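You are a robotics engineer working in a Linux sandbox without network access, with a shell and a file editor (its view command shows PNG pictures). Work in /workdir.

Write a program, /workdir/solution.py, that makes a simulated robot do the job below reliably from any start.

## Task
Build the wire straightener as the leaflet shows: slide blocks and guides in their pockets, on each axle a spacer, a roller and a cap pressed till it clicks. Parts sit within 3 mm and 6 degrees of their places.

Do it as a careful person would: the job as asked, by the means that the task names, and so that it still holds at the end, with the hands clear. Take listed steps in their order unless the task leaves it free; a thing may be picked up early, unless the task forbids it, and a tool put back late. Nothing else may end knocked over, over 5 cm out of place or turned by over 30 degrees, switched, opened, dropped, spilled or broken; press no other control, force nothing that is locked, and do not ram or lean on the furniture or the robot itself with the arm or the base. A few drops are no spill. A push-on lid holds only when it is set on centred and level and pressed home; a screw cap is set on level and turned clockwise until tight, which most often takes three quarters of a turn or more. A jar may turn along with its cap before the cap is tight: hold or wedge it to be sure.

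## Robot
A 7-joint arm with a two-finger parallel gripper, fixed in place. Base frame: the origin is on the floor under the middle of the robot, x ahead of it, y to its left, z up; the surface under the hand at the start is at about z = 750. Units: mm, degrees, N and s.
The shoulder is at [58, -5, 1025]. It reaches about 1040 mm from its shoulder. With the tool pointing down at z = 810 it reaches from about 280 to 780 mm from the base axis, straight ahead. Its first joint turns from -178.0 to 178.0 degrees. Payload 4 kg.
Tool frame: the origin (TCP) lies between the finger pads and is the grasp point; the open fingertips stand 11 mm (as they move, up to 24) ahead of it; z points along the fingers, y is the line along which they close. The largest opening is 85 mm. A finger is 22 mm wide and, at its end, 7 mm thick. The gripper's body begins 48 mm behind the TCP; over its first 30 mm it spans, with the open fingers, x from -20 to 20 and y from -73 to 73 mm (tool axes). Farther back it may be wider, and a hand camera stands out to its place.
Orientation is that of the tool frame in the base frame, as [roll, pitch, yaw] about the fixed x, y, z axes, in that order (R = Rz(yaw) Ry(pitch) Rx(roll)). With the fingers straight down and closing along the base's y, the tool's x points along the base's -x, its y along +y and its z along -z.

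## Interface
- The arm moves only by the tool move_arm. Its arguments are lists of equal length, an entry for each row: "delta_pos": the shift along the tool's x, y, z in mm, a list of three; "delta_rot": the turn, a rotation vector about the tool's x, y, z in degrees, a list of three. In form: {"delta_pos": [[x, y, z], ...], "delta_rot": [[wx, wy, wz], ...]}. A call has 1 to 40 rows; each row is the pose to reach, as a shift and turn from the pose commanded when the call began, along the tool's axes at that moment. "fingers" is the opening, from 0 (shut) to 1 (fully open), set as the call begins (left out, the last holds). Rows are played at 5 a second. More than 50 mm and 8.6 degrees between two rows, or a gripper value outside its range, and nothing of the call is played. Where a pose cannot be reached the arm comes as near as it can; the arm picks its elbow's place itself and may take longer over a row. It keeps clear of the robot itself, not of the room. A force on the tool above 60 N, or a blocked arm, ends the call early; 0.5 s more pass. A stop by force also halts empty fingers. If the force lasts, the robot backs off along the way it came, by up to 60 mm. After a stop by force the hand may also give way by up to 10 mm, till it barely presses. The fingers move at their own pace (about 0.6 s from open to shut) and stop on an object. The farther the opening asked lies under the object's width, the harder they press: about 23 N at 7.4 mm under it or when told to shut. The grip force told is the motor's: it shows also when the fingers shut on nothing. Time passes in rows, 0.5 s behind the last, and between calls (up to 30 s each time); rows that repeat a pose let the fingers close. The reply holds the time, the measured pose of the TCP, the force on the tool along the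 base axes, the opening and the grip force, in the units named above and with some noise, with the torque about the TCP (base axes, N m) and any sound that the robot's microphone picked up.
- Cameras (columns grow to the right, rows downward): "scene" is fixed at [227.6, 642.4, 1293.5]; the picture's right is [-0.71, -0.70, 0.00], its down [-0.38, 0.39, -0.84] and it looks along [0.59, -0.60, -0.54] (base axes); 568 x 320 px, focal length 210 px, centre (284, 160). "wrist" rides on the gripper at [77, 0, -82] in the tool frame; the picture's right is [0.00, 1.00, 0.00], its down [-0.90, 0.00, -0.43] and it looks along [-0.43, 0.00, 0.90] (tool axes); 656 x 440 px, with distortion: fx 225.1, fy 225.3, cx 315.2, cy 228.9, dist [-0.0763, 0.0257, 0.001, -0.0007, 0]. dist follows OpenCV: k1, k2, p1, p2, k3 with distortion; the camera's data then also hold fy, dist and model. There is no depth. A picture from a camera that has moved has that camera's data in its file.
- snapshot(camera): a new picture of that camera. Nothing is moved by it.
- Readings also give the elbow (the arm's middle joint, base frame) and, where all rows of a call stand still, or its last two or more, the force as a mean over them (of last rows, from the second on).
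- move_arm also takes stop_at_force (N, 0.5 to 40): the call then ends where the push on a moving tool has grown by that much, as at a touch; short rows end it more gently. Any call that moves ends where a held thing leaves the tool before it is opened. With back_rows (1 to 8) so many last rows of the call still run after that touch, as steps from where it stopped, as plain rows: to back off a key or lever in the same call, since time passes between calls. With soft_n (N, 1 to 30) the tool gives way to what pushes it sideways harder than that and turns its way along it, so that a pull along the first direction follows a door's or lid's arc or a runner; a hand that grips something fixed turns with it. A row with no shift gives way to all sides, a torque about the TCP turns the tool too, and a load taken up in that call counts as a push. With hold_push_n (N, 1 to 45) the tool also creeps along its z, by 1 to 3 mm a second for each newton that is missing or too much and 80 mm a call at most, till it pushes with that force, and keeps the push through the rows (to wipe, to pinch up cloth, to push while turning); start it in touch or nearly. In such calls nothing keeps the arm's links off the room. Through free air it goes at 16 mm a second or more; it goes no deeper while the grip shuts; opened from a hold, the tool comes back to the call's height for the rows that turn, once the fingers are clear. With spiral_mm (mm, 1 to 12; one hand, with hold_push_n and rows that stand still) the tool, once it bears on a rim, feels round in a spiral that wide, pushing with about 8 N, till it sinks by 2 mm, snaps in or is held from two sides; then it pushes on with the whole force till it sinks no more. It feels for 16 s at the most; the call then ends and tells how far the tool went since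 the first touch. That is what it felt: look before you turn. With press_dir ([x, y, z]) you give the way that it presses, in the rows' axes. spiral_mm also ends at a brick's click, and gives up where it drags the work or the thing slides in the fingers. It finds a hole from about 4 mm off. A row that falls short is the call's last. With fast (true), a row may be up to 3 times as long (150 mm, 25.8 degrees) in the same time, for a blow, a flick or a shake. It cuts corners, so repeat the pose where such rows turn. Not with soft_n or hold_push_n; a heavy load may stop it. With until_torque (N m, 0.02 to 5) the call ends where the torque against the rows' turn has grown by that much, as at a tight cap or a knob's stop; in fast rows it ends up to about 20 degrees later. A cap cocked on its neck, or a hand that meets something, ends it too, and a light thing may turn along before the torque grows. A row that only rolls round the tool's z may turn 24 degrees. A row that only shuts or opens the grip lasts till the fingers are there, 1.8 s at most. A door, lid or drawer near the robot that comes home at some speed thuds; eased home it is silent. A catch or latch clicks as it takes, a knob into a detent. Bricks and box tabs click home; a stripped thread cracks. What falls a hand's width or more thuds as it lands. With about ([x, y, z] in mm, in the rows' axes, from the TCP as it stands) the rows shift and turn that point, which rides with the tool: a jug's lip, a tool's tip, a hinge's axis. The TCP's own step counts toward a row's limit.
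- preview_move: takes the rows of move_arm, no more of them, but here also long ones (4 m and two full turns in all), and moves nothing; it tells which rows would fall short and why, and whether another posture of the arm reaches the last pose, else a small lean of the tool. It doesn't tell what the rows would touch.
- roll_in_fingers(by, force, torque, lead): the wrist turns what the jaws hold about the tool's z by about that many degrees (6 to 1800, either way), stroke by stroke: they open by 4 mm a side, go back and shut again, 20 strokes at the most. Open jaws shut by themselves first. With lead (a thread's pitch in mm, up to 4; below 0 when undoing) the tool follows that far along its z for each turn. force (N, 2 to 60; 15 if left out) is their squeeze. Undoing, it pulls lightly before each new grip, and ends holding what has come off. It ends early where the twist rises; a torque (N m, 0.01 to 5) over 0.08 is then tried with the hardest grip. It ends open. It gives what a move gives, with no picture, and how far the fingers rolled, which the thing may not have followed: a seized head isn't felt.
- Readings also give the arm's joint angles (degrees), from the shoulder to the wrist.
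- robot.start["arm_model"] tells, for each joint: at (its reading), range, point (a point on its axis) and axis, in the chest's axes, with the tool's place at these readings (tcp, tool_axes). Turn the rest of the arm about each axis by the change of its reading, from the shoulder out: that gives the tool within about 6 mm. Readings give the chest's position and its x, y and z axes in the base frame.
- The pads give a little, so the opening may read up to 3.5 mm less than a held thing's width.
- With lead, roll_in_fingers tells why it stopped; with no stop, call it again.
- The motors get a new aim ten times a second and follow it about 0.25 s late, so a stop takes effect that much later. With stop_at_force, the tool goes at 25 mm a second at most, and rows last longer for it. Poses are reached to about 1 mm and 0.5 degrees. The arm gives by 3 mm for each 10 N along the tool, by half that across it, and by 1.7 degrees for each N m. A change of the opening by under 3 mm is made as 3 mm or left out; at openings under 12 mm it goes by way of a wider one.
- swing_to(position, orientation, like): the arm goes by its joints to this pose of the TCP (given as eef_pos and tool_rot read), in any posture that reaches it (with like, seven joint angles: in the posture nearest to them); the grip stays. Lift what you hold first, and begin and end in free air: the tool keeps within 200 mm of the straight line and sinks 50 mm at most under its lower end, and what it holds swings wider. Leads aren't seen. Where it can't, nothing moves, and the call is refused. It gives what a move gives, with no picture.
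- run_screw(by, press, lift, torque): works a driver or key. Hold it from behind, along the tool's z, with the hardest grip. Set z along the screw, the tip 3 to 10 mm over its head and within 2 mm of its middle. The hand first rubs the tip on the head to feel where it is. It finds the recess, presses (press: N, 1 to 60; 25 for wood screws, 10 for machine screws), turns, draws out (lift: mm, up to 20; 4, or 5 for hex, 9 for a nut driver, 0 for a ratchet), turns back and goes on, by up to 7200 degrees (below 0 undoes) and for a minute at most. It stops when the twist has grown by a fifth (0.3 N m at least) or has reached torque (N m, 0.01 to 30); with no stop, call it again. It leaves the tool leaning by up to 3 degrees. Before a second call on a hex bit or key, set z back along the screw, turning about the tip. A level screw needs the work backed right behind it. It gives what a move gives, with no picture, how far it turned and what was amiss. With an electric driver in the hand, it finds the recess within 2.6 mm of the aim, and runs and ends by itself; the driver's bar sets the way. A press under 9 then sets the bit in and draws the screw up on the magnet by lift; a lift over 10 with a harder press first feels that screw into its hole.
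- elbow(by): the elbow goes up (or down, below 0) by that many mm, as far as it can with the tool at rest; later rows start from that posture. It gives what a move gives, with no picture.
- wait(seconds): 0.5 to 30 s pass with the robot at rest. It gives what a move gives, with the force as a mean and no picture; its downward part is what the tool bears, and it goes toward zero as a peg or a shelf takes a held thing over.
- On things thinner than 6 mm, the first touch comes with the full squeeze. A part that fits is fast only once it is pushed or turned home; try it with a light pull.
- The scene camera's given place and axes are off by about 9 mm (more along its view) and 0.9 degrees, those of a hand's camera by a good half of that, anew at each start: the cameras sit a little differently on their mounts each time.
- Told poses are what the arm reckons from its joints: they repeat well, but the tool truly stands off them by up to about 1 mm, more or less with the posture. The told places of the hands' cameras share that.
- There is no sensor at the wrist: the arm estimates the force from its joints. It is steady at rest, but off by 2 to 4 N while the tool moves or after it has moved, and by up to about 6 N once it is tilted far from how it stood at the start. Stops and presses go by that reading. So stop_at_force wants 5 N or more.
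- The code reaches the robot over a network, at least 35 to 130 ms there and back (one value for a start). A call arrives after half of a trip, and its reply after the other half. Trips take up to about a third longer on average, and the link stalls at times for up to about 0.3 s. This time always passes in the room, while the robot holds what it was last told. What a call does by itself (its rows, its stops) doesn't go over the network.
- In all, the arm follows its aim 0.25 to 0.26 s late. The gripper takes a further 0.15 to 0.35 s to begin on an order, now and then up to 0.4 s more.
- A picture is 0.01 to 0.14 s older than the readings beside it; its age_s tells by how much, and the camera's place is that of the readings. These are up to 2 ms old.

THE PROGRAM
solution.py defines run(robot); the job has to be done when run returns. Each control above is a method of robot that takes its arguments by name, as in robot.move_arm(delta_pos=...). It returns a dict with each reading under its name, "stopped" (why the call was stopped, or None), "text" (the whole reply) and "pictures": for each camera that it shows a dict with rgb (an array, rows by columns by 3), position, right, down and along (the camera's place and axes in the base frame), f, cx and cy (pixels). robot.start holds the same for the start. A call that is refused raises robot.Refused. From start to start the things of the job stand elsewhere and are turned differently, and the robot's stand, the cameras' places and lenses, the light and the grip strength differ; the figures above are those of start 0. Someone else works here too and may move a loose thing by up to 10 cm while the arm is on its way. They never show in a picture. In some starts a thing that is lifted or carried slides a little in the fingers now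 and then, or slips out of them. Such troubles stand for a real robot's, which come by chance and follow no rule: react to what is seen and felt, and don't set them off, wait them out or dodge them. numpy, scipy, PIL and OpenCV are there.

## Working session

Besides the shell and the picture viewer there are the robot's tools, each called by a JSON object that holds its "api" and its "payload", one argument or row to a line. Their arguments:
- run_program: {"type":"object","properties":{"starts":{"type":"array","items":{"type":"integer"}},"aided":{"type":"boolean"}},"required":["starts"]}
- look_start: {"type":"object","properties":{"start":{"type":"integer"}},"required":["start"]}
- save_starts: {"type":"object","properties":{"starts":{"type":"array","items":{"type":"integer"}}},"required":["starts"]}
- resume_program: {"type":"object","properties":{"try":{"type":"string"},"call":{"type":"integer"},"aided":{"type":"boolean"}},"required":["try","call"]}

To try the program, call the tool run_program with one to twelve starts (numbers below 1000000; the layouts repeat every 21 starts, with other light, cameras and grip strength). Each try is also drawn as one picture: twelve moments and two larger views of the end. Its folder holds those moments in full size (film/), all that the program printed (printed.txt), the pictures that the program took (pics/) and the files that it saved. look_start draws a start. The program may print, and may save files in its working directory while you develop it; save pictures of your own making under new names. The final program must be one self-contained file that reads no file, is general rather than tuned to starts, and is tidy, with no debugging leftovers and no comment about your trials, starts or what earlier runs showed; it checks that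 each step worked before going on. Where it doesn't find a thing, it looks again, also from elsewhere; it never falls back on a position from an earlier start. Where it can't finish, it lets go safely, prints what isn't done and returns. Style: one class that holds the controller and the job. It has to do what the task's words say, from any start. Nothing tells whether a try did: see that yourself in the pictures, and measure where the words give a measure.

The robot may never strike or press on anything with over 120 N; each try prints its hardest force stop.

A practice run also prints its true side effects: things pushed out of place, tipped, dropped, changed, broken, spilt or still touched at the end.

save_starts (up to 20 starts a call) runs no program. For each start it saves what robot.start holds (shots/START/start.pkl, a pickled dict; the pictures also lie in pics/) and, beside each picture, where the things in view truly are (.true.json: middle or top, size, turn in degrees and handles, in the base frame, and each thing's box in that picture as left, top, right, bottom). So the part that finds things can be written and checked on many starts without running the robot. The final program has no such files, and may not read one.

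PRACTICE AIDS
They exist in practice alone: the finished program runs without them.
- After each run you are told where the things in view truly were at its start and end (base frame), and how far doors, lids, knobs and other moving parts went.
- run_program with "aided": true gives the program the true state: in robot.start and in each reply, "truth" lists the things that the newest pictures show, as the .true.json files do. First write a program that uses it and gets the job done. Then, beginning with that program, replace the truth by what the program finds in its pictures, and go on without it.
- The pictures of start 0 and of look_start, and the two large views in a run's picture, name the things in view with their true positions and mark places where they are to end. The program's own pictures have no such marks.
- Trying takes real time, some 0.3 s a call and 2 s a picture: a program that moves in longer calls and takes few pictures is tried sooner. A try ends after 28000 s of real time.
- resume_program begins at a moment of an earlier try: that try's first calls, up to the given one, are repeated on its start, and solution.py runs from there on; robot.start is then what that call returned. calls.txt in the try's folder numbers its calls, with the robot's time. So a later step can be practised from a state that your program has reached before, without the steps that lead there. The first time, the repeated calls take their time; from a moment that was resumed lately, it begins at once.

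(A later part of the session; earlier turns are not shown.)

```bash
cd /workdir; cat src/5_find.py src/6_plan.py
```

```text
    # ---------------------------------------------------------------- finding things

    def ground(self, points):
        """The height of what is fixed or fitted under these points."""
        heights = np.full(points.shape[:-1], self.table)
        for body in self.slabs() + self.bed_fittings() + self.fitted_bodies():
            local = abs((points[..., :2] - body.pose[:2, 3]) @ body.pose[:2, :2])
            over = norm(local, axis=-1) < body.half[0] if body.cylinder else (local < body.half[:2]).all(-1)
            heights[over] = np.maximum(heights[over], body.pose[2, 3] + body.half[2])
        return heights

    @staticmethod
    def match(image, points, size, yaws):
        """Where a rectangle best covers the image's 1s amid its -1s: the match's quality and the rectangle's pose."""
        pitch = norm(points[0, 1] - points[0, 0])
        half = int(np.hypot(*size[:2]) / 2 / pitch) + 10
        cells = grid(*[np.arange(-half, half + 1) * pitch] * 2)
        results = []
        for yaw in yaws:
            out = (abs(cells @ turn(Z, yaw)[:2, :2]) - np.array(size[:2]) / 2).max(1).reshape(2 * half + 1, -1)
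            kernel = (out < 0) / np.sum(out < 0) - ((out > 0) & (out < 20)) / np.sum((out > 0) & (out < 20))
            _, best, _, (col, row) = cv2.minMaxLoc(cv2.filter2D(image, -1, kernel / 2, borderType=cv2.BORDER_CONSTANT))
            results.append((best, shift(points[row, col]) @ turn(Z, yaw)))
        return max(results, key=lambda result: result[0])

    def find_board(self):
        """Finds the board roughly, from high above, and takes its wood as the measure of colour."""
        points = self.plane(shift((self.table + BOARD_SIZE[2]) * Z), np.arange(250, 1050, 4), np.arange(-600, 900, 4))
        rgb, self.board, self.bed = np.zeros(points.shape), None, None
        for count, aside in enumerate(self.random.uniform(-30, 30) + np.array([220, 30, -200, 400])):
            view = self.look_at(np.array([580, aside, self.table]), Z - 0.3 * X, 390, spin=0)
            rgb += self.sample(view, "rgb", points) * (self.sample(view, "clear", points) > 0.99)[..., None]
            seen, shares = rgb.any(-1), rgb / (rgb.sum(-1, keepdims=True) + 0.02)
            warm = shares[..., 0] - shares[..., 1]
            wood = np.clip((warm - np.percentile(warm[seen], [15, 85]) @ [0.25, 0.75]) / 0.012, -1, 1) * seen
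            quality, top = self.match(wood, points, BOARD_SIZE, np.arange(-30, 31, 2))
            if count and quality > 0.65 - 0.1 * count:
                self.board = top @ shift(-BOARD_SIZE[2] / 2 * Z)
                self.white = WOOD / np.median(shares[seen & (self.ground(points) > self.table)], 0)
                return
        raise RuntimeError("the kit board can't be found")

    def find_furniture(self, views):
        """Marks off the shelf and the leaflet behind the board, and the carton beside it (without views: on both sides)."""
        floor, back = self.board @ shift(-BOARD_SIZE[2] / 2 * Z), BOARD_SIZE[0] / 2 + FREE_BEHIND
        self.furniture = [span(floor, (back, 600), (-900, -60), (-20, 700)),
                          span(floor @ shift(back * X) @ turn(Y, 15), (0, 400), (-100, 900), (-100, 700))]
        xs, ys = np.arange(-300, back - 30, 3), np.arange(-600, 601, 3)
        brown = np.ones((len(xs), len(ys)), bool)
        if views:
            brown = self.votes(views, "brown", self.plane(floor, xs, ys), 900)[0] > 0.85
        brown &= abs(ys) > BOARD_SIZE[1] / 2 + 25
        brown = cv2.morphologyEx(brown.astype(np.uint8), cv2.MORPH_OPEN, np.ones((30, 30), np.uint8))
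        for col, row, cols, rows, _ in cv2.connectedComponentsWithStats(brown)[2][1:]:
            near = min(ys[col], ys[col + cols - 1], key=abs)
            self.furniture.append(span(floor, (xs[row] - 3, xs[row + rows - 1] + 3), (0.995 * near, 2 * near),
                                       (0, CARTON_HEIGHT)))

    def find_bed(self, views):
        """Finds the bed on the board; tells whether it did."""
        self.bed = None
        points = self.plane(self.board @ shift((BOARD_SIZE[2] / 2 + BED_SIZE[2]) * Z),
                            *(np.arange(-size / 2, size / 2, 2) for size in BOARD_SIZE[:2]))
        _, top = self.match(2 * self.votes(views, "iron", points)[0] - 1, points, BED_SIZE, [0])
        top[:3, :3] = self.board[:3, :3]
        self.bed = top @ shift(-BED_SIZE[2] * Z)
        self.bed, misfit = self.fit("bed", self.bed, views, self.bed_fittings(), RESTING)
        return misfit < 0.55

    def survey(self):
        """Looks the bench over for loose parts; where need be, it first finds the board, the bed and the camera's place."""
        afresh = not self.oriented
        if afresh:
            self.find_board()
            self.find_furniture([])
        stray = self.random.uniform(-35, 35, 2) * (not afresh)
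        views = []
        for x, ys, spin in ((-125, SURVEY_ROW, 0), (-10, SURVEY_ROW[::-1], 180), (120, SURVEY_ROW, 180)):
            views += [self.look_at(target, Z - 0.2 * X, 250, spin=spin)
                      for target in carry(self.board, grid([x], ys, [0]) + [*stray, 0])]
        if afresh:
            if not self.calibrate(views):
                raise RuntimeError("the camera couldn't be calibrated")
            self.board, misfit = self.fit("board", self.board, views, [], RESTING, (16, 10, 5, 3, 2, 2))
            self.find_furniture(views)
            if misfit > 0.55 or not self.find_bed(views):
                raise RuntimeError("the board and the bed can't be made out")
            self.oriented = True
        self.loose = []
        self.scan(views, self.board[:3, 3] - 50 * X, (260, 500))

    def votes(self, views, colour, points, farthest=440):
        """The mean of a class over the views that show each point, and how many they are."""
        total, count = np.zeros((2,) + points.shape[:-1], np.float32)
        walls, fittings = self.furniture + self.slabs(), self.bed_fittings() + self.fitted_bodies()
        by_bed = self.gaps(points[..., None, :], self.slabs()[1:], 60) < 60
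        for view in views:
            pixels, eye = self.project(view, points), self.camera(view)[:3, 3]
            value = self.read(view, colour, pixels)
            seen = (self.read(view, "clear", pixels) > 0.99) & ((points - eye) ** 2 @ np.ones(3) < farthest ** 2)
            missed = seen & (value < 0.3)
            seen[missed] = ~self.blocked(points[missed], eye, walls)
            missed &= seen & by_bed
            seen[missed] = ~self.blocked(points[missed], eye, fittings)
            total += seen * value
            count += seen
        return total / np.maximum(count, 2), count

    def spots(self, views, colour, middle, half):
        """Places where the views agree on a colour, the likeliest first."""
        pitch = 2.5
        points = self.plane(shift(middle), *(np.arange(-reach, reach, pitch) for reach in half))
        points[..., 2] = self.ground(points) + (11 if colour == "dark" else 6)

        def share(name, blur):
            return cv2.GaussianBlur(self.votes(views, name, points)[0], (0, 0), blur / pitch)

        scores = np.sqrt(share("steel", 7) * share("dark", 7)) * 1.4 if colour == "dark" else share(colour, 3.5)
        tops = (scores > 0.35) & (scores == cv2.dilate(scores, np.ones((9, 9), np.uint8)))
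        return points[tops][np.argsort(-scores[tops])]

    def guesses(self, kind, point, views):
        """Rough poses of a part resting near a point, with their scores: the best of each way to stand, lie or lean."""
        spec, pitch = KINDS[kind], 1.5
        size = np.array(spec.size, float)
        if spec.round:
            hull = np.vstack([circle(size[0] / 2, z * size[2] / 2, 10) for z in (-1, 0, 1)])
        else:
            hull = np.delete(grid(*[(-1, 0, 1)] * 3), 13, 0) * size / 2
        within, beyond = hull * (1 - 3 / size), hull * (1 + 4 / size)
        if kind == "roller":
            within, beyond = (circle(radius, size[2] / 2, 14) for radius in (np.mean(RING_RADII), 13))
        half = int((14 + norm(size) / 2) / pitch) + 4
        cells = self.plane(shift(point), *[np.arange(-half, half + 1) * pitch] * 2)
        floor = self.ground(cells)
        levels = floor.min() + pitch * np.arange(-4, (np.ptp(floor) + norm(size)) / pitch + 5)
        volume = self.votes(views, spec.colour, cells[:, :, None] * [1, 1, 0] + levels[:, None] * Z)[0].ravel()
        steps = grid(*[np.arange(-8, 9)] * 2)
        steps = steps[(norm(steps, axis=1) < 8.5) & (steps.sum(1) % 2 == 0)]
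        origins = ((half + steps) @ [len(floor), 1]).astype(int)
        spins = [0] if spec.round else np.arange(0, 180, 30)
        ways = [(0, [0], [0] if spec.round else np.arange(0, 180, 10)),
                (90, np.arange(0, 360 if kind == "roller" else 180, 12), [0] if spec.round else [0, 90])]
        found = []
        for tilt, yaws, spins in ways + [(tilt, np.arange(0, 360, 24), spins) for tilt in (28, 48, 70)]:
            turns = (turn(Z, yaws)[:, None] @ turn(Y, tilt) @ turn(Z, spins)).reshape(-1, 4, 4)
            outer, probes = carry(turns, hull)[:, None], carry(turns, np.vstack([within, beyond]))[:, None]
            under, beside = (origins[:, None] + np.rint(points[..., :2] / pitch).astype(int) @ [len(floor), 1]
                             for points in (outer, probes))
            heights = (floor.ravel()[under] - outer[..., 2]).max(-1)
            layers = np.rint((heights[..., None] + probes[..., 2] - levels[0]) / pitch).astype(int)
            scores = volume[beside * len(levels) + layers] @ np.repeat([1, -1], len(within)) / len(within)
            i, j = np.unravel_index(scores.argmax(), scores.shape)
            pose = shift([*(point[:2] + pitch * steps[j]), heights[i, j]]) @ turns[i]
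            found.append(SimpleNamespace(kind=kind, pose=pose, score=scores[i, j], tilt=tilt, examined=False))
        return found

    def identify(self, colour, point, views, others):
        """The part that best explains a spot of colour, if any does."""
        views = [view for view in views if self.sample(view, "clear", point[None])[0] > 0.99]
        views = sorted(views, key=lambda view: norm(self.camera(view)[:3, 3] - point)
                       + 0.4 * norm(self.project(view, point) - view.centre))[:4]
        hiders = [body for body in self.fixtures() + others if self.gaps(point[None, None], [body], 50)[0] < 50]
        guesses = [guess for kind, spec in KINDS.items() if spec.colour == colour
                   for guess in self.guesses(kind, point, views)]
        best = max(guess.score for guess in guesses)
        self.last = []
        if best < 0.2:
            return None
        found = [guess for guess in guesses if guess.score > (0.7 if guess.tilt else 0.4) * best]
        for part in found:
            leans = part.tilt % 90 > 0
            part.pose, misfit = self.fit(part.kind, part.pose, views, hiders, FREE if leans else RESTING)
            corners = carry(part.pose, self.shapes[part.kind].vertices)
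            part.misfit = misfit + leans * (0.08 + np.clip(0.03 * (abs(min(corners[:, 2] - self.ground(corners))) - 2), 0, 0.1))
        self.last = found
        part = min(found, key=lambda part: part.misfit)
        self.turn_right_way(part, views, hiders)
        return part

    def needed(self, kind):
        return sum(slot.kind == kind and not slot.filled for slot in self.slots)

    def scan(self, views, middle, half):
        """Brings the list of loose parts up to date within a rectangle around a point."""
        def shown(point):
            return (abs(point - middle)[:2] < np.subtract(half, 8)).all() and self.votes(views, "dark", point[None])[1] > 1

        unseen = [part for part in self.loose if not shown(part.pose[:3, 3])]
        self.loose = list(unseen)
        for colour in ("blue", "yellow", "red", "dark"):
            kinds = [kind for kind, spec in KINDS.items() if spec.colour == colour]
            points = self.spots(views, colour, middle, half)
            on_bed = self.ground(points) > self.table + BOARD_SIZE[2] + 1
            for point, raised in sorted(zip(points, on_bed), key=lambda spot: spot[1]):
                enough = all(sum(part.kind == kind for part in self.loose) >= self.needed(kind) for kind in kinds)
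                bodies = self.part_bodies()
                if (raised and enough) or self.gaps(point[None, None], bodies)[0] < 3:
                    continue
                part = self.identify(colour, point, views, bodies)
                if part and part.misfit < (0.5 if raised else 0.68) and self.gaps(part.pose[None, None, :3, 3], bodies)[0] > 3:
                    self.loose.append(part)

    def examine(self, part):
        """Looks closely at a part till its pose is certain; gives it as now seen, or None if it isn't there."""
        point, kind, views = part.pose[:3, 3], part.kind, []
        for count in range(1, 6):
            side = part.pose[:3, 2] if part.sure else part.marked
            way = Z + (count > 1) * (-1) ** count * 0.8 * unit(side * [1, 1, 0] - 0.05 * X)
            views.append(self.look_at(point, way, 175, views))
            if count == 1:
                continue
            self.scan(views, point, (70, 70))
            for other in self.loose:
                other.examined |= norm(other.pose[:3, 3] - point) < 40
            near = [other for other in self.loose if other.kind == kind and norm(other.pose[:3, 3] - point) < 25]
            if not near:
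                if count > 2:
                    return None
                continue
            part = min(near, key=lambda other: norm(other.pose[:3, 3] - point))
            if part.sure and part.misfit < 0.3 + 0.05 * count and (count > 2 or part.pose[2, 2] > 0.99):
                break
        return part

    def search(self, point):
        """Looks for parts that have moved or fallen around a point."""
        point = np.append(point[:2], self.table + BOARD_SIZE[2])
        views = []
        for way in (Z, Z - 0.5 * Y, Z + 0.5 * Y):
            views.append(self.look_at(point, way, 260, views))
        self.scan(views, point, (150, 170))

    # ---------------------------------------------------------------- planning grips

    @staticmethod
    def alike(kind):
        """The turns that leave a part looking the same."""
        turns = turn(Z, np.arange(0, 360, 10 if KINDS[kind].round else 180))
        return np.vstack([turns, turns @ turn(Y, 180)]) if kind in ("spacer", "roller") else turns

    def grips(self, kind, by_axle):
        """The ways to hold a part: for each turn of the tool in the part's axes, its places along the pads."""
        if (kind, by_axle) in self.grip_lists:
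            return self.grip_lists[kind, by_axle]
        spec, found = KINDS[kind], []
        own = self.part_solids(kind, np.eye(4))
        if by_axle:
            sides = [(own[1].pose @ turn(Z, yaw), 2 * own[1].half, 1.0) for yaw in range(0, 180, 15)]
        else:
            sides = [(np.eye(4), spec.size, 0.0)] + [(turn(Z, 90), spec.size, 0.2)] * (not spec.round)
            sides += [(turn(X, 90), spec.size, 0.5)] * (kind != "block")
        for (side, size, penalty), tilt in product(sides, np.arange(-180, 180, 10 if by_axle else 5)):
            long, width, high = size if by_axle else abs(np.array(size) @ side[:3, :3]).round()
            on_line = by_axle or (spec.round and side[2, 2] > 0.5)
            face = grid([0] if on_line else np.arange(0.5 - long / 2, long / 2), [0], np.arange(0.5 - high / 2, high / 2))
            if spec.round and not on_line:
                face = face[norm(face, axis=1) < long / 2]
            lean = turn(Y, 180 - tilt)
            face = face @ lean[:3, :3]
            places = grid(np.arange(-12, 13, 3), [0], face[:, 2].min() + np.arange(4, 22, 1.25))
            beside = face - places[:, None]
            covered = np.sum((abs(beside[..., 0]) < PAD_HALF_WIDTH - 2.5) & (beside[..., 2] < 0), 1)
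            hold = covered if on_line else np.sqrt(covered) * 0.7
            tools = side @ lean @ shift(places - np.interp(width, *FINGER_REACH) * Z)
            costs = penalty + 10 / np.clip(hold, 1, 13) + (places[:, 0] / 14) ** 2 + 0.004 * places[:, 2]
            good = (hold > 3) & (self.hand_gaps(tools, width + 6, own, True) > 2.4)
            if good.any():
                found.append(SimpleNamespace(tools=tools[good], costs=costs[good], width=width, tilt=tilt))
        self.grip_lists[kind, by_axle] = found
        return found

    def room(self, tools, width, solids, own):
        """The widest extra opening, and the cost of the tightness, with which the hand can come down to a tool pose."""
        fixed, parts = solids
        way = shift(np.outer([0, 10, 25, LIFT], Z)) @ tools
        for extra, penalty in ((14, 0), (9, 0.3), (5, 0.9)):
            gaps = [min(self.hand_gaps(way, opening, group).min() for opening in (width, width + extra))
                    for group in (fixed, parts)]
            if min(gaps) > 0.9 and self.hand_gaps(way, width + extra, own).min() > 1.9:
                return extra, penalty + max(5 - gaps[1], 0) * 0.25
        return 0, np.inf

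    def plan(self, part, goals, goal_costs, most_tilt, worth, by_axle=False):
        """The best grip with which a part can be both picked up and put down at one of the goals."""
        poses = part.pose @ self.alike(part.kind), goals
        solids = self.fixtures(), self.part_bodies(part)
        options = []
        for grip in self.grips(part.kind, by_axle):
            middle, ends = grip.tools[grip.costs.argmin()], []
            for tools, limit in zip((poses[0] @ middle, goals @ middle), (62, most_tilt)):
                tilts = angle(tools[:, :3, 2], -Z)
                ends.append(np.where(tilts < limit, (tilts / 45) ** 2, np.inf))
            if max(costs.min() for costs in ends) < np.inf:
                for pose, costs in zip(poses, ends):
                    fit = np.isfinite(costs)
                    costs[fit] += self.best_postures(pose[fit] @ middle, EASY_POSTURE, LIFT)[1]
                ends[1] += goal_costs(goals @ middle)
                options.append((grip.costs.min() + ends[0].min() + ends[1].min(), grip, ends))
        best = None
        for bound, grip, ends in sorted(options, key=lambda option: option[0]):
            if bound >= worth:
                break
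            tables, extras = [], [{}, {}]
            for pose, costs in zip(poses, ends):
                fit = np.flatnonzero(costs < worth)
                gaps = self.hand_gaps(pose[fit, None] @ grip.tools, grip.width + 4, solids[0] + solids[1], True)
                tables.append(np.full((len(pose), len(grip.tools)), np.inf))
                tables[-1][fit] = np.where(gaps > 1.1, costs[fit, None] + 0.8 * np.maximum(2 - gaps, 0), np.inf)
            while True:
                totals = grip.costs + tables[0].min(0) + tables[1].min(0)
                place = totals.argmin()
                if totals[place] >= worth:
                    break
                rows = [table[:, place].argmin() for table in tables]
                unchecked = [k for k in (0, 1) if rows[k] not in extras[k]]
                if not unchecked:
                    worth = totals[place]
                    best = SimpleNamespace(start=poses[0][rows[0]], goal=goals[rows[1]], tool=grip.tools[place],
                                           width=grip.width, extras=[extras[k][rows[k]] for k in (0, 1)], cost=worth,
                                           tilt=grip.tilt)
                    break
                k = unchecked[0]
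                pose = poses[k][rows[k]]
                extras[k][rows[k]], cost = self.room(pose @ grip.tools[place], grip.width, solids,
                                                     self.part_solids(part.kind, pose))
                tables[k][rows[k]] += cost
        return best

    def plan_fitting(self, part, slot):
        """A plan to bring a part straight into its slot, best with the camera looking down on it there."""
        def view_costs(tools):
            return angle(tools[:, :3, :3] @ (self.lens - 20 * Z), Z) / 40

        goals = self.seat(slot) @ turn(Z, np.arange(0, 360, 10 if KINDS[part.kind].round else 180))
        return self.plan(part, goals, view_costs, 36, 4.3 + 0.3 * slot.tries)

    def free_poses(self, kind, but=None):
        """Poses on the free spots of the board, by ways to rest: standing first, then tilted, then lying."""
        spec = KINDS[kind]
        points = carry(self.board, grid(np.arange(-135, 20, 15), np.arange(-285, 286, 15), [BOARD_SIZE[2] / 2]))
        free = self.gaps(points[:, None] + 8 * Z, self.part_bodies(but) + self.slabs()[1:] + self.furniture, 90)
        reach = norm((points - self.shoulder)[:, :2], axis=1)
        costs = abs(reach - 520) / 6 - free + norm(points - self.bed[:3, 3], axis=1) / 20
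        spots = []
        for _ in range(3):
            spots.append(points[costs.argmin()])
            costs[norm(points - spots[-1], axis=1) < 70] = np.inf
        spins = turn(Z, np.arange(0, 360, 30 if spec.round else 90))
        rests = [np.eye(4)[None]] + [turn(Y, spec.rights * share) @ spins for share in (0.5, 1) if spec.rights]
        rests += [turn(Y, tilt) @ spins for tilt in ((90, 102, 112, 180) if kind == "cap" else (90,))]
        places = shift(spots)[:, None, None] @ turn(Z, np.arange(0, 360, 20))[:, None]
        return [(places @ shift(np.outer(-carry(turns, self.corners(kind))[..., 2].min(1), Z)) @ turns).reshape(-1, 4, 4)
                for turns in rests]

    def plan_staging(self, part):
        """A plan to put a part on a free spot: standing if it can be, else lying so that it can be stood up from there."""
        for by_axle, goals in product((False, True)[:1 + (part.kind == "block")], self.free_poses(part.kind, part)):
            costs = np.zeros(len(goals))
            if abs(goals[0, 2, 2]) < 0.5:
                lifting = shift(goals[:, :3, 3]) @ self.facing(np.degrees(np.arctan2(*goals[:, 1::-1, 2].T)), -50)
                for tools in (lifting, lifting @ turn(Z, 180)):
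                    costs += np.minimum(self.best_postures(tools, EASY_POSTURE, LIFT)[1], 3)
            plan = self.plan(part, goals, lambda tools: costs, 56, 12.0, by_axle)
            if plan:
                return plan
        return None
```

```bash
cd /workdir; cat src/7_job.py dev/tail.py
```

```text
    # ---------------------------------------------------------------- handling parts

    def arrive(self, tool):
        """Swings to just above a tool pose."""
        joints, costs = self.best_postures(tool[None], (self.joints + EASY_POSTURE) / 2, LIFT)
        if not np.isfinite(costs[0]) or not self.travel(shift(LIFT * Z) @ tool, joints[0]):
            raise RuntimeError("there is no way there")

    def rise(self, by, **options):
        """Moves straight up, and stops pushing on what is below."""
        return self.move(shift((by + self.lag) * Z) @ self.tool, **options)

    def push(self, by, force, step=1.0):
        """Goes on straight down by this much, or till the push has grown by the force."""
        self.move(shift(-by * Z) @ self.tool, step=step, stop_at_force=force)

    def holds(self):
        return self.held is not None and self.opening > self.held.width - 3.5

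    def check_hold(self):
        if not self.holds():
            raise RuntimeError(f"the {self.held.kind} slipped out of the fingers")

    def pick(self, part, plan):
        """Makes sure from above that the part is still there, grips it and lifts it."""
        self.focus = part.pose[:3, 3]
        self.fingers(plan.width + plan.extras[0])
        self.arrive(plan.start @ plan.tool)
        pose, misfit = self.fit(part.kind, plan.start, [self.look()], self.obstacles(part), NEARBY)
        if misfit > max(0.5, part.misfit + 0.25) or norm(pose[:3, 3] - plan.start[:3, 3]) > 4:
            raise RuntimeError(f"the {part.kind} isn't where it was")
        tool = pose @ plan.tool @ shift(-self.off_centre * Y)
        if self.move(shift(20 * Z) @ tool, step=12, stop_at_force=10):
            self.settle(tool, step=4, stop_at_force=8)
        if self.tool[2, 3] > tool[2, 3] + 2.5:
            raise RuntimeError(f"the fingers met something over the {part.kind}")
        self.fingers(0)
        if not -3.5 < self.opening - plan.width < 3:
            self.fingers(plan.width + plan.extras[0])
            raise RuntimeError(f"the grip on the {part.kind} is wrong")
        grip = inv(tool) @ pose
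        grip[[0, 2], 3] = (inv(self.tool) @ pose)[[0, 2], 3]
        self.held = SimpleNamespace(kind=part.kind, grip=grip, width=plan.width)
        self.loose = [other for other in self.loose if other is not part]
        self.rise(LIFT, step=15)
        self.check_hold()

    def let_go(self, extra):
        """Takes the load off the arm, opens the fingers and draws them up and away."""
        if self.lag > 5:
            self.rise(-3)
        self.fingers(self.held.width + extra)
        self.held = None
        self.rise(LIFT, step=12)

    def see_held(self, view):
        """Finds how the part sits in the fingers, also where it has slid."""
        start = self.tool @ self.held.grip
        sight, closing = start[:3, 3] - self.camera(view)[:3, 3], self.tool[:3, 1]
        pose, misfit = self.fit(self.held.kind, start, [view], [], (leeway(sight, 0.3, 5), leeway(closing, 0.7, 0.3)))
        if misfit > 0.45 or norm(pose[:3, 3] - start[:3, 3]) > 2.5:
            freedom = leeway(sight, 3, 10), leeway(closing, 15, 0.5)
            slid, fault = min((self.fit(self.held.kind, shift(self.tool[:3, :3] @ by) @ start, [view], [], freedom)
                               for by in grid([-4, 0, 4], [0], [0, 5, 10])), key=lambda found: found[1])
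            if fault < misfit - 0.08:
                pose, misfit = slid, fault
        if misfit > 0.7:
            raise RuntimeError(f"the {self.held.kind} can't be made out in the fingers")
        self.held.grip = inv(self.tool) @ pose
        self.off_centre = (self.off_centre + np.clip(self.held.grip[1, 3], -2.5, 2.5)) / 2

    def set_down(self, goal, extra):
        """Puts the held part down at a free pose."""
        self.arrive(goal @ inv(self.held.grip))
        self.check_hold()
        tool = goal @ inv(self.held.grip)
        if self.move(shift(12 * Z) @ tool, step=12, stop_at_force=10):
            self.move(shift(-3 * Z) @ tool, step=1.5, stop_at_force=6)
        self.check_hold()
        self.loose.append(SimpleNamespace(kind=self.held.kind, pose=goal, misfit=0.0, sure=False, marked=Z,
                                          examined=False))
        self.let_go(extra)

    def put_aside(self):
        """Sets the held part down as upright as its grip allows."""
        rests = self.free_poses(self.held.kind)
        goals = np.vstack(rests)
        tools = goals @ inv(self.held.grip)
        costs = np.repeat(np.arange(len(rests)), [len(poses) for poses in rests]) + (angle(tools[:, :3, 2], -Z) / 35) ** 2
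        costs += self.best_postures(tools, self.joints, LIFT)[1]
        best = np.argsort(costs)[:60]
        gaps = self.hand_gaps(tools[best], self.held.width + 10, self.obstacles())
        self.set_down(goals[best[np.argmin(costs[best] + np.maximum(1 - gaps, 0))]], 10)

    def see_bed(self, views):
        """The small shift that takes the bed from its known pose to where these views show it."""
        hiders = self.bed_fittings() + self.part_bodies()
        if self.held:
            hiders += self.part_solids(self.held.kind, self.tool @ self.held.grip)
        bed, misfit = self.fit("bed", self.bed, views, hiders, NEARBY)
        if misfit > 0.6 or norm(bed[:3, 3] - self.bed[:3, 3]) > 5:
            self.oriented = False
            raise RuntimeError("the bed isn't where it was")
        return bed @ inv(self.bed)

    def aim(self, goal, height):
        """Holds the part this high over its seat and takes a picture of both; gives the seat's pose as seen there."""
        self.move(shift(height * Z) @ goal @ inv(self.held.grip), step=10, rest=2, stop_at_force=10)
        self.check_hold()
        view = self.look()
        self.see_held(view)
        return self.see_bed([view]) @ goal

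    def feel_home(self, seat):
        """Lowers the held part and, once it has found its way in, pushes it home; tells whether it is there."""
        def height():
            return (self.tool @ self.held.grip)[2, 3] - seat[2, 3]

        kind = self.held.kind
        self.push(height() + 3, 8, step=2.5)
        self.check_hold()
        if height() < KINDS[kind].entry - 4.5:
            for force in (14, 20):
                if not (self.clicked if kind == "cap" else height() < 2):
                    self.push(height() + force / 3, force)
                    self.check_hold()
            if height() < (4.5 if kind == "cap" else 3):
                return True
        self.rise(max(KINDS[kind].entry + 4 - height(), 4), step=6)
        return False

    def insert(self, slot, plan):
        """Brings the held part over its slot, feels it down to its seat and makes sure that it sits there."""
        entry = KINDS[slot.kind].entry
        self.arrive(plan.goal @ inv(self.held.grip))
        self.check_hold()
        self.target, self.clicked = slot, False
        for offsets in (np.zeros((1, 3)), np.vstack([0 * Z, circle(1.6, 0, 6)]), circle(3, 0, 8)):
            seat = self.aim(plan.goal, entry + 7)
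            for offset in offsets:
                if not self.settle(shift(offset + (entry + 4) * Z) @ seat @ inv(self.held.grip), stop_at_force=8):
                    raise RuntimeError(f"something is in the {slot.kind}'s way")
                if self.feel_home(seat):
                    self.let_go(plan.extras[1])
                    slot.presses = MOST_PRESSES if self.clicked else 0
                    self.note_seated([slot], [self.look()])
                    if not slot.filled:
                        raise RuntimeError(f"the {slot.kind} isn't seen in its place")
                    return
        raise RuntimeError(f"the {slot.kind} won't go in")

    def press(self, slot):
        """Presses a cap with an edge of the shut fingertips till it clicks."""
        slot.presses += 1
        self.fingers(0)
        top = self.seat(slot)[:3, 3] + KINDS["cap"].size[2] / 2 * Z
        edge = shift([9, 0, -np.interp(0, *FINGER_REACH)])
        tools = shift(top) @ self.facing(self.bearing(top) + np.arange(0, 360, 20), -3) @ edge
        costs = self.best_postures(tools, self.joints, LIFT)[1] + 10 * (self.hand_gaps(tools, 0, self.fixtures()) < 3)
        tool = tools[costs.argmin()]
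        self.arrive(tool)
        self.clicked = False
        self.settle(shift(8 * Z) @ tool, step=10, stop_at_force=8)
        self.push(22 + 8 * slot.presses, 14 + 8 * slot.presses)
        self.rise(LIFT, step=12)
        if self.clicked:
            slot.presses = MOST_PRESSES

    def note_seated(self, slots, views):
        """Notes which of these slots the views show filled."""
        moved = self.see_bed(views)
        for slot in slots:
            seat = moved @ self.seat(slot)
            pose, misfit = self.fit(slot.kind, seat, views, self.obstacles(slot), NEARBY)
            slot.filled = misfit < (0.66 if slot.kind == "roller" else 0.78) and norm(pose[:3, 3] - seat[:3, 3]) < 5.5

    def inspect(self, slots):
        """Looks at the bed from several sides to see which of these slots are filled."""
        views = []
        for way in (Z - 0.5 * Y, Z - 0.6 * X, Z + 0.5 * Y):
            views.append(self.look_at(self.bed[:3, 3] + 40 * Z + 80 * way[1] * Y, way, 190, views))
        self.note_seated(slots, views)

    # ---------------------------------------------------------------- the job

    def stack(self, slot):
        """The slots under this one and those over it."""
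        same = [other for other in self.slots if (other.at == slot.at).all()]
        place = [other is slot for other in same].index(True)
        return same[:place], same[place + 1:]

    def open_slots(self):
        """The slots that can be filled now, in the leaflet's order."""
        return [slot for slot in self.slots if not slot.filled and all(under.filled for under in self.stack(slot)[0])]

    def choose(self, kind):
        """The loose part of a kind that promises the least trouble; where there is doubt, as seen from close by."""
        def troubles(part):
            return sum(norm(part.pose[:2, 3] - place[:2]) < 25 for place in self.troubles)

        def effort(part):
            return troubles(part) + part.misfit + 0.3 * (part.pose[2, 2] < 0.9) + norm(part.pose[:3, 3] - self.shoulder) / 2000

        if not any(part.kind == kind for part in self.loose):
            self.survey()
        part = min((part for part in self.loose if part.kind == kind), key=effort, default=None)
        if part is None:
            raise RuntimeError(f"no {kind} can be found")
        self.focus = part.pose[:3, 3]
        if troubles(part) or not part.sure or part.misfit > 0.35 or part.pose[2, 2] < 0.99:
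            part = self.examine(part)
        if part is None:
            raise RuntimeError(f"the {kind} isn't where it was")
        return part

    def step(self, slot):
        """Fits a part into the slot, or else brings that part or a neighbour in its way to a better place."""
        slot.tries += 1
        part = self.choose(slot.kind)
        plan = self.plan_fitting(part, slot)
        if plan:
            self.pick(part, plan)
            self.insert(slot, plan)
            return
        for other in sorted(self.loose, key=lambda other: norm(other.pose[:3, 3] - part.pose[:3, 3])):
            plan = norm(other.pose[:3, 3] - part.pose[:3, 3]) < 70 and self.plan_staging(other)
            if plan:
                self.pick(other, plan)
                self.set_down(plan.goal, plan.extras[1])
                return
        raise RuntimeError(f"there is no way to grip the {slot.kind}")

    def free_hand(self):
        """Lifts the hand clear and sets down what it holds; gives the place where a part has slipped out, if one has."""
        place = None
        if self.held:
            self.fingers(0)
            if not self.holds():
                place, self.held = self.tool[:3, 3], None
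        if self.tool[2, 3] < self.table + CLEAR_HEIGHT:
            self.rise(self.table + CLEAR_HEIGHT - self.tool[2, 3], step=12)
        if self.held:
            self.put_aside()
        return place

    def recover(self):
        """Frees the hand after a setback, and looks again where it happened."""
        if self.focus is not None:
            self.troubles.append(self.focus)
        fetching, slipped = self.held is None, self.free_hand()
        if not self.oriented:
            return
        if self.target or (slipped is not None and norm(slipped[:2] - self.bed[:2, 3]) < 160):
            waiting = self.open_slots()
            self.inspect([slot for slot in waiting if slot.kind == waiting[0].kind])
        if slipped is not None:
            self.search(slipped)
        elif self.target and not self.target.filled:
            self.search(self.seat(self.target)[:3, 3])
        elif fetching and self.focus is not None and not self.target:
            self.search(self.focus)

    def advance(self):
        """Does the next thing that is to be done; tells whether there was one."""
        self.focus = self.target = None
        unpressed = [slot for slot in self.slots if slot.kind == "cap" and slot.filled and slot.presses < MOST_PRESSES]
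        waiting = [slot for slot in self.open_slots() if slot.tries < MOST_TRIES]
        doubtful = [part for part in self.loose if part.misfit > 0.5 and not part.examined]
        if not self.oriented:
            self.survey()
        elif unpressed:
            self.press(unpressed[0])
        elif waiting and doubtful:
            doubtful[0].examined = True
            self.examine(doubtful[0])
        elif waiting:
            self.step(waiting[0])
        else:
            return False
        return True

    def build(self):
        """Works through the leaflet, recovering from setbacks, and tells what isn't done."""
        setbacks, troubled, inspections = 0, False, 0
        while setbacks < MOST_SETBACKS and inspections < 3:
            try:
                if troubled:
                    self.recover()
                troubled = False
                if not self.advance():
                    inspections += 1
                    shown = [slot for slot in self.slots if slot.filled and not any(over.filled for over in self.stack(slot)[1])]
                    self.inspect(shown)
                    if all(slot.filled for slot in shown):
                        break
            except RuntimeError as setback:
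                print(f"setback: {setback}")
                setbacks, troubled = setbacks + 1, True
        self.finish()

    def finish(self):
        """Leaves the hand empty and clear of the work."""
        try:
            self.free_hand()
        except RuntimeError:
            if self.held:
                self.push(self.tool[2, 3] - self.table, 6, step=4)
                self.let_go(10)
        missing = [f"the {slot.kind} at {slot.at.tolist()}" for slot in self.slots if not slot.filled]
        print("not done: " + ", ".join(missing) if missing else "the straightener is built")


def run(robot):
    Builder(robot).build()


# ---- development wrapper
import time as _time, traceback as _tb, pickle as _pk
np.set_printoptions(suppress=True, precision=1, linewidth=200)
_LOG = open("log.txt", "w", buffering=1)


class _Robot:
    def __init__(self, robot):
        self._r, self.start, self.Refused = robot, robot.start, robot.Refused
        self.calls, self.time, self.truth, self.pics = 0, robot.start.get("time_s", 0), robot.start.get("truth"), 0

    def __getattr__(self, name):
        def call(**kw):
            r = getattr(self._r, name)(**kw)
            self.calls += 1
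            self.time = r.get("time_s", self.time)
            if r.get("truth"):
                self.truth = r["truth"]
            if name == "snapshot":
                self.pics += 1
            elif name != "swing_to" or r["stopped"]:
                o = {k: v for k, v in kw.items() if k not in ("delta_pos", "delta_rot")}
                d = np.array(kw.get("delta_pos", [[0, 0, 0]])[-1])
                _LOG.write(f"        #{self.calls} {name} {d} {o} -> {np.array(r['eef_pos'])} F{np.array(r['wrist_force'])} w{r['grip_width']} {(r['stopped'] or '')[:70]} {r.get('heard') or ''}\n")
            return r
        return call


def _short(v):
    if isinstance(v, np.ndarray):
        if v.shape == (4, 4):
            return f"<{v[:3, 3]} z{(v[:3, 2] * 100).round().astype(int)} yaw{np.degrees(np.arctan2(v[1, 1], v[0, 1])):.0f}>"
        return str(v) if v.size < 8 else "arr"
    if isinstance(v, SimpleNamespace):
        return "view" if hasattr(v, "rgb") else "{" + " ".join(f"{k}={_short(x)}" for k, x in vars(v).items() if k not in ("marked",)) + "}"
    if isinstance(v, (list, tuple)):
        return "[" + ", ".join(_short(x) for x in v) + "]" if len(v) < 4 else f"list{len(v)}"
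    return f"{v:.2f}" if isinstance(v, float) else str(v)


class Dev(Builder):
    depth = 0

    def say(self, text):
        _LOG.write(f"{self.robot.time:6.1f} r{_time.time() - _T0:.0f} #{self.robot.calls} p{self.robot.pics} {' ' * self.depth}{text}\n")

    def look(self):
        view = super().look()
        state = {k: v for k, v in vars(self).items() if k not in ("robot", "shapes", "hand_points", "grip_lists", "last")}
        _pk.dump((view, state, self.robot.truth), open(f"view{self.robot.pics:03d}.pkl", "wb")) if _SAVE else None
        return view

    def fit(self, name, start, views, hiders, freedom, *a, **k):
        pose, misfit = super().fit(name, start, views, hiders, freedom, *a, **k)
        if not getattr(self, "quiet", 0):
            self.say(f"fit {name} n{len(views)} d{pose[:3, 3] - start[:3, 3]} r{Rotation.from_matrix(pose[:3, :3] @ start[:3, :3].T).as_rotvec(degrees=True)} m{misfit:.2f}")
        return pose, misfit

    def scan(self, *a):
        self.quiet = 1
        super().scan(*a)
        self.quiet = 0


def _wrap(name):
    inner = getattr(Dev, name)

    def method(self, *a, **k):
        self.say(f"> {name} {_short(a) if name in _ARGS else ''}")
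        self.depth += 1
        try:
            r = inner(self, *a, **k)
        except RuntimeError as e:
            self.say(f"! {name}: {e}")
            raise
        finally:
            self.depth -= 1
        if r is not None:
            self.say(f"< {name} {_short(r)}")
        if name in ("survey", "search"):
            for p in self.loose:
                self.say("   " + _short(p))
        return r
    setattr(Dev, name, method)


_SAVE = True
_T0 = _time.time()
_ARGS = ("step", "search", "plan_staging", "examine")
for _n in ("survey step examine search plan_fitting plan_staging pick set_down insert recover is_seated aim inspect "
           "press put_aside note_seated").split():
    if hasattr(Dev, _n):
        _wrap(_n)


def run(robot):
    t = _time.time()
    dev = Dev(_Robot(robot))
    try:
        dev.build()
    except Exception:
        print(_tb.format_exc()[-900:])
    print(f"sim {dev.robot.time:.0f}s calls {dev.robot.calls} pics {dev.robot.pics} real {_time.time() - t:.0f}s")
```

```bash
cd /workdir; cat dev/lib.py dev/t_scan.py dev/ed.py dev/lg.sh; ls runs dev shots
```

```text
import sys, glob, pickle, numpy as np, cv2
from types import SimpleNamespace
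def build(extra=''):
    src=''.join(open(f).read() for f in sorted(glob.glob('/workdir/src/[0-9]_*.py')))
    ns={'__name__':'sol'}; exec(compile(src+extra,'/workdir/solution.py','exec'),ns); return SimpleNamespace(**ns),src
S,SRC=build()
RUNS={int(f.split('start')[1].split('/')[0]):f for f in sorted(glob.glob('/workdir/runs/00[78]_start*/data.pkl'))}
def load(n):
    d=pickle.load(open(RUNS[n],'rb'))
    b=S.Builder(SimpleNamespace(start=d['start']))
    V=[]
    for l in d['log']:
        b.tool,b.opening=l['tool'],l['opening']; v=b.make_view(l['pic']); v.tag=l['tag']; v.truth=l['truth']; V.append(v)
    b.board=d['board'].copy()
    return b,V,d
def loadc(n):
    b,V,d=load(n)
    M=pickle.load(open('/workdir/dev/mounts.pkl','rb'))
    b.mount,b.table,b.white,b.board,b.bed=M[n]; b.furniture=[S.span(b.board,(-135,85),(390,630),(-6,104))]
    b.lens=(np.linalg.inv(V[0].tool)@b.camera(V[0]))[:3,3]
    return b,V,d
def crop(b,v,p,r=40,size=200):
    c=b.project(v,np.array(p,float)); dist=np.linalg.norm(b.camera(v)[:3,3]-p); k=size/(2*r*225/dist)
    M=np.array([[k,0,size/2-k*c[0]],[0,k,size/2-k*c[1]]])
    return cv2.warpAffine(np.clip(v.rgb,0,255).astype(np.uint8),M,(size,size),flags=cv2.INTER_CUBIC),M
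def sheet(ims,cols,out):
    ims=list(ims)
    while len(ims)%cols: ims.append(ims[0]*0)
    cv2.imwrite(out,np.vstack([np.hstack(ims[i:i+cols]) for i in range(0,len(ims),cols)])[...,::-1])
def draw(b,v,name,pose,r=40,size=240,hiders=(),at=None):
    im,M=crop(b,v,pose[:3,3] if at is None else at,r,size); im=im.copy()
    a,ac,off,clear,px=b.edges(v,name,pose,2,list(hiders)+b.fingers_in(v))
    for p,q,c in zip(b.project(v,a),b.project(v,a+ac*off[:,None]),clear):
        p=M@np.r_[p,1]; q=M@np.r_[q,1]
        if c>.3: cv2.line(im,tuple(p.round().astype(int)),tuple(q.round().astype(int)),(255,0,255),1)
        cv2.circle(im,tuple(p.round().astype(int)),1,(0,255,0) if c>.5 else (255,0,0),-1)
    return im
def kind_of(t):
    k=[k for k in S.KINDS if k in t['name']]; return k[0] if k else None
def centre_of(p):
    return p.pose[:3,3]+(p.pose[:3,2]*15.5 if p.kind=='block' else 0)
def err(p,t,off):
    c=np.array(t['centre'])+off
    if p.kind=='block':
        d=min((p.pose[:3,3]+s*15.5*p.pose[:3,2]-c for s in(1,-1)),key=np.linalg.norm)
    else: d=p.pose[:3,3]-c
    tilt=S.angle(p.pose[:3,2],S.Z); tilt=min(tilt,180-tilt); tt=min(t['tilt'],180-t['tilt'])
    dy=0
    if not S.KINDS[p.kind].round and not t['tilt']: dy=(np.degrees(np.arctan2(p.pose[1,1],p.pose[0,1]))-t['yaw']+90)%180-90
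    return d,tilt-tt,dy
class Fake:
    """kinematic stand-in: swing_to/move_arm go exactly where asked"""
    class Refused(Exception): pass
    def __init__(s,start): s.start=start; s.log=[]; s.r={k:start[k] for k in ('eef_pos','tool_rot','joint angles','grip_width','wrist_force')}; s.r['stopped']=None
    def swing_to(s,position,orientation,like):
        s.log.append(np.abs(np.array(like)-s.r['joint angles']).max()); s.r.update({'eef_pos':position,'tool_rot':orientation,'joint angles':like}); return s.r
def runview(run,k):
    """builder in the state at picture k of a run, the view, and the truth"""
    d=glob.glob(f'/workdir/runs/{run:03d}_*' if isinstance(run,int) else f'/workdir/runs/{run}*')[0]
    v,state,truth=pickle.load(open(f'{d}/view{k:03d}.pkl','rb'))
    b=S.Builder.__new__(S.Builder); vars(b).update(state); b.shapes=b.make_shapes(); b.hand_points={}; b.grip_lists={}
    return b,v,truth
np.set_printoptions(suppress=True,precision=2,linewidth=200)
import sys; sys.path.insert(0,'/workdir/dev')
from lib import *
import time
G={}
for n in ([int(a) for a in sys.argv[1:]] or sorted(RUNS)):
    b,V,d=loadc(n)
    sv=[v for v in V if v.tag=='survey']
    B=[t for t in d['truth'] if 'kit board' in t['name']][0]['centre']; off=b.board[:3,3]-B+[0,0,3]
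    T=[t for t in d['truth'] if kind_of(t)]
    t0=time.time(); b.scan(sv,b.board[:3,3]+[-50,-30,0],(250,480)); t1=time.time()
    def report(parts,lim,pre):
        hit=set()
        for r in parts:
            dist,i=min((np.linalg.norm(err(r,t,off)[0]),i) for i,t in enumerate(T) if kind_of(t)==r.kind); e=err(r,T[i],off)
            if dist<12: hit.add(i)
            if dist>lim or abs(e[1])>lim*2.5 or abs(e[2])>lim*1.6: print(f"   {pre} {r.kind} {r.pose[:3,3].round()} t{T[i]['tilt']} e{e[0].round(1)} {e[1]:.0f} {e[2]:.0f} m{r.misfit:.2f} f{r.tilt} s{r.score:.2f}")
            elif pre=='close': G.setdefault(r.kind,[]).append((r.misfit,dist,abs(e[1]),abs(e[2])))
        return hit
    hit=report(b.loose,6,'survey')
    print(n,len(b.loose),'found',f'{t1-t0:.1f}s','MISSED',[(kind_of(t),t['centre'],t['tilt']) for i,t in enumerate(T) if i not in hit])
    groups={}
    for v in V:
        if v.tag[0]=='close': groups.setdefault(v.tag,[]).append(v)
    for tag,vs in groups.items():
        c=np.array(tag[2]); b.scan(vs[:3],c,(50,50))
        near=[p for p in b.loose if np.linalg.norm(p.pose[:3,3]-c)<22]
        if not near: print('   lost',tag[1],c,len(vs))
        report(near,2,'close')
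    print('   ',len(b.loose),f'{(time.time()-t1)/len(groups):.1f}s each')
for k,g in G.items(): print(k,len(g),np.percentile(g,[50,90,100],axis=0).T.round(2).tolist())
def sub(p,old,new):
    p='/workdir/'+p
    s=open(p).read(); assert s.count(old)==1,(p,old,s.count(old)); open(p,'w').write(s.replace(old,new))
def between(p,a,b,new):
    s=open('/workdir/'+p).read(); i=s.index(a); j=s.index(b,i) if b else len(s)
    open('/workdir/'+p,'w').write(s[:i]+new+s[j:])
#!/bin/bash
# usage: lg.sh run from to [m]   (sim seconds; m = with moves)
f=$(ls -d /workdir/runs/$1*)/log.txt
awk -v a=$2 -v b=$3 '/^ *[0-9]+\.[0-9] r/{t=$1} t>=a && t<=b' $f | if [ -z "$4" ]; then grep -v "move_arm"; else cat; fi | grep -v "^.*p[0-9]* *{kind=.*score\|> aim\|> plan_f\|> insert\|> pick\|! step\|! recover\|> note_s" | sed 's/ r[0-9]* #/ #/; s/stop_at_force/sf/; s/move_arm //; s/ examined=[A-Za-z]*//; s/ filled=False//; s/ presses=0//; s/^ *//; s/  */ /g; s/stopped in row.*force on the tool.*/STOP/' | cut -c1-${W:-190}
dev:
__pycache__
ba.py
bedm.py
bedm2.py
collect_tail.py
ed.py
fing.py
geo.py
lg.sh
lib.py
mini.py
mk.sh
mounts.pkl
sheet.py
src_v1
t_bed.py
t_cover.py
t_plan.py
t_scan.py
t_show.py
t_slides.py
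tail.py

runs:
002_start0
003_start0
004_start0
005_start0
006_start0
007_start1
007_start5
008_start10
008_start11
008_start12
008_start13
008_start14
008_start15
008_start17
008_start2
008_start3
008_start6
008_start7
008_start8
009_start4
010_start4
011_start15
011_start2
011_start7

shots:
0
1
10
11
12
13
14
15
16
17
18
19
2
3
4
5
6
7
8
9
```

```bash
cd /workdir; export OMP_NUM_THREADS=1 OPENBLAS_NUM_THREADS=1; (timeout 500 python dev/t_scan.py 1 2 3 5 6 7 8 > /tmp/a.txt 2>&1 &) ; timeout 500 python dev/t_scan.py 10 11 12 13 14 15 17 > /tmp/b.txt 2>&1; sleep 15; cat /tmp/a.txt /tmp/b.txt | cut -c1-220
```

```text
1 19 found 6.7s MISSED []
    19 0.3s each
2 19 found 5.3s MISSED []
   close guide [ 592. -161.  760.] t90 e[ 1.7  0.9 -2.1] -0 0 m0.42 f90 s0.48
    19 0.4s each
3 19 found 8.2s MISSED []
    19 0.4s each
5 19 found 6.7s MISSED []
    19 0.3s each
6 18 found 12.6s MISSED [('roller', [711.0, 576.0, 762.0], 25)]
   lost grooved steel roller [711. 576. 762.] 6
    18 0.2s each
   survey guide [ 691. -268.  773.] t0 e[ 0.7 -1.7  0.3] 0 -77 m0.39 f0 s0.36
   survey spacer [ 729. -259.  760.] t90 e[-0.5  1.1 -0.4] -66 0 m0.40 f28 s0.48
7 19 found 6.6s MISSED []
   close spacer [818. -25. 760.] t48 e[-1.   0.6 -0.4] 10 0 m0.19 f70 s0.47
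    19 0.9s each
8 19 found 6.2s MISSED [('block', [640.0, 222.0, 786.0], 0)]
   close roller [556. 420. 759.] t36 e[ 1.8  1.9 -5.2] 11 0 m0.66 f28 s0.38
   lost blue slide block [677. 298. 786.] 3
    18 0.2s each
roller 8 [[0.25, 0.33, 0.4], [0.34, 0.66, 0.79], [0.03, 0.04, 0.05], [0.0, 0.0, 0.0]]
spacer 6 [[0.13, 0.21, 0.26], [0.52, 0.94, 1.13], [0.01, 0.01, 0.01], [0.0, 0.0, 0.0]]
cap 10 [[0.06, 0.13, 0.16], [0.42, 1.0, 1.08], [0.01, 0.01, 0.02], [0.0, 0.0, 0.0]]
guide 2 [[0.14, 0.17, 0.18], [0.96, 1.43, 1.55], [0.1, 0.12, 0.13], [0.19, 0.2, 0.2]]
block 2 [[0.18, 0.19, 0.19], [0.81, 1.0, 1.05], [0.02, 0.02, 0.02], [0.18, 0.32, 0.35]]
10 19 found 7.7s MISSED []
    19 0.2s each
11 19 found 6.9s MISSED []
    19 0.2s each
12 19 found 8.4s MISSED []
   close roller [518. 467. 761.] t32 e[ 1.  -1.8 -2.9] 12 0 m0.56 f48 s0.40
    19 0.3s each
   survey roller [784. 579. 780.] t0 e[ 70.  103.5  12.3] 23 0 m0.67 f28 s0.22
13 20 found 5.7s MISSED []
   close roller [667. 621. 760.] t34 e[ 1.2  1.8 -2.8] 9 0 m0.65 f48 s0.18
    20 0.2s each
14 19 found 5.4s MISSED []
    19 0.2s each
15 19 found 6.4s MISSED []
    19 0.3s each
17 19 found 5.1s MISSED []
    19 0.3s each
block 5 [[0.21, 0.28, 0.31], [0.65, 1.64, 1.78], [0.05, 1.35, 1.77], [0.0, 0.52, 0.63]]
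roller 10 [[0.23, 0.36, 0.5], [0.44, 0.97, 1.26], [0.05, 0.84, 2.29], [0.0, 0.0, 0.0]]
cap 7 [[0.05, 0.08, 0.09], [0.67, 0.91, 1.01], [0.01, 0.02, 0.02], [0.0, 0.0, 0.0]]
spacer 6 [[0.13, 0.17, 0.2], [0.19, 0.47, 0.56], [0.01, 0.01, 0.01], [0.0, 0.0, 0.0]]
guide 2 [[0.09, 0.1, 0.1], [0.61, 0.71, 0.73], [0.06, 0.07, 0.07], [0.03, 0.05, 0.06]]
```

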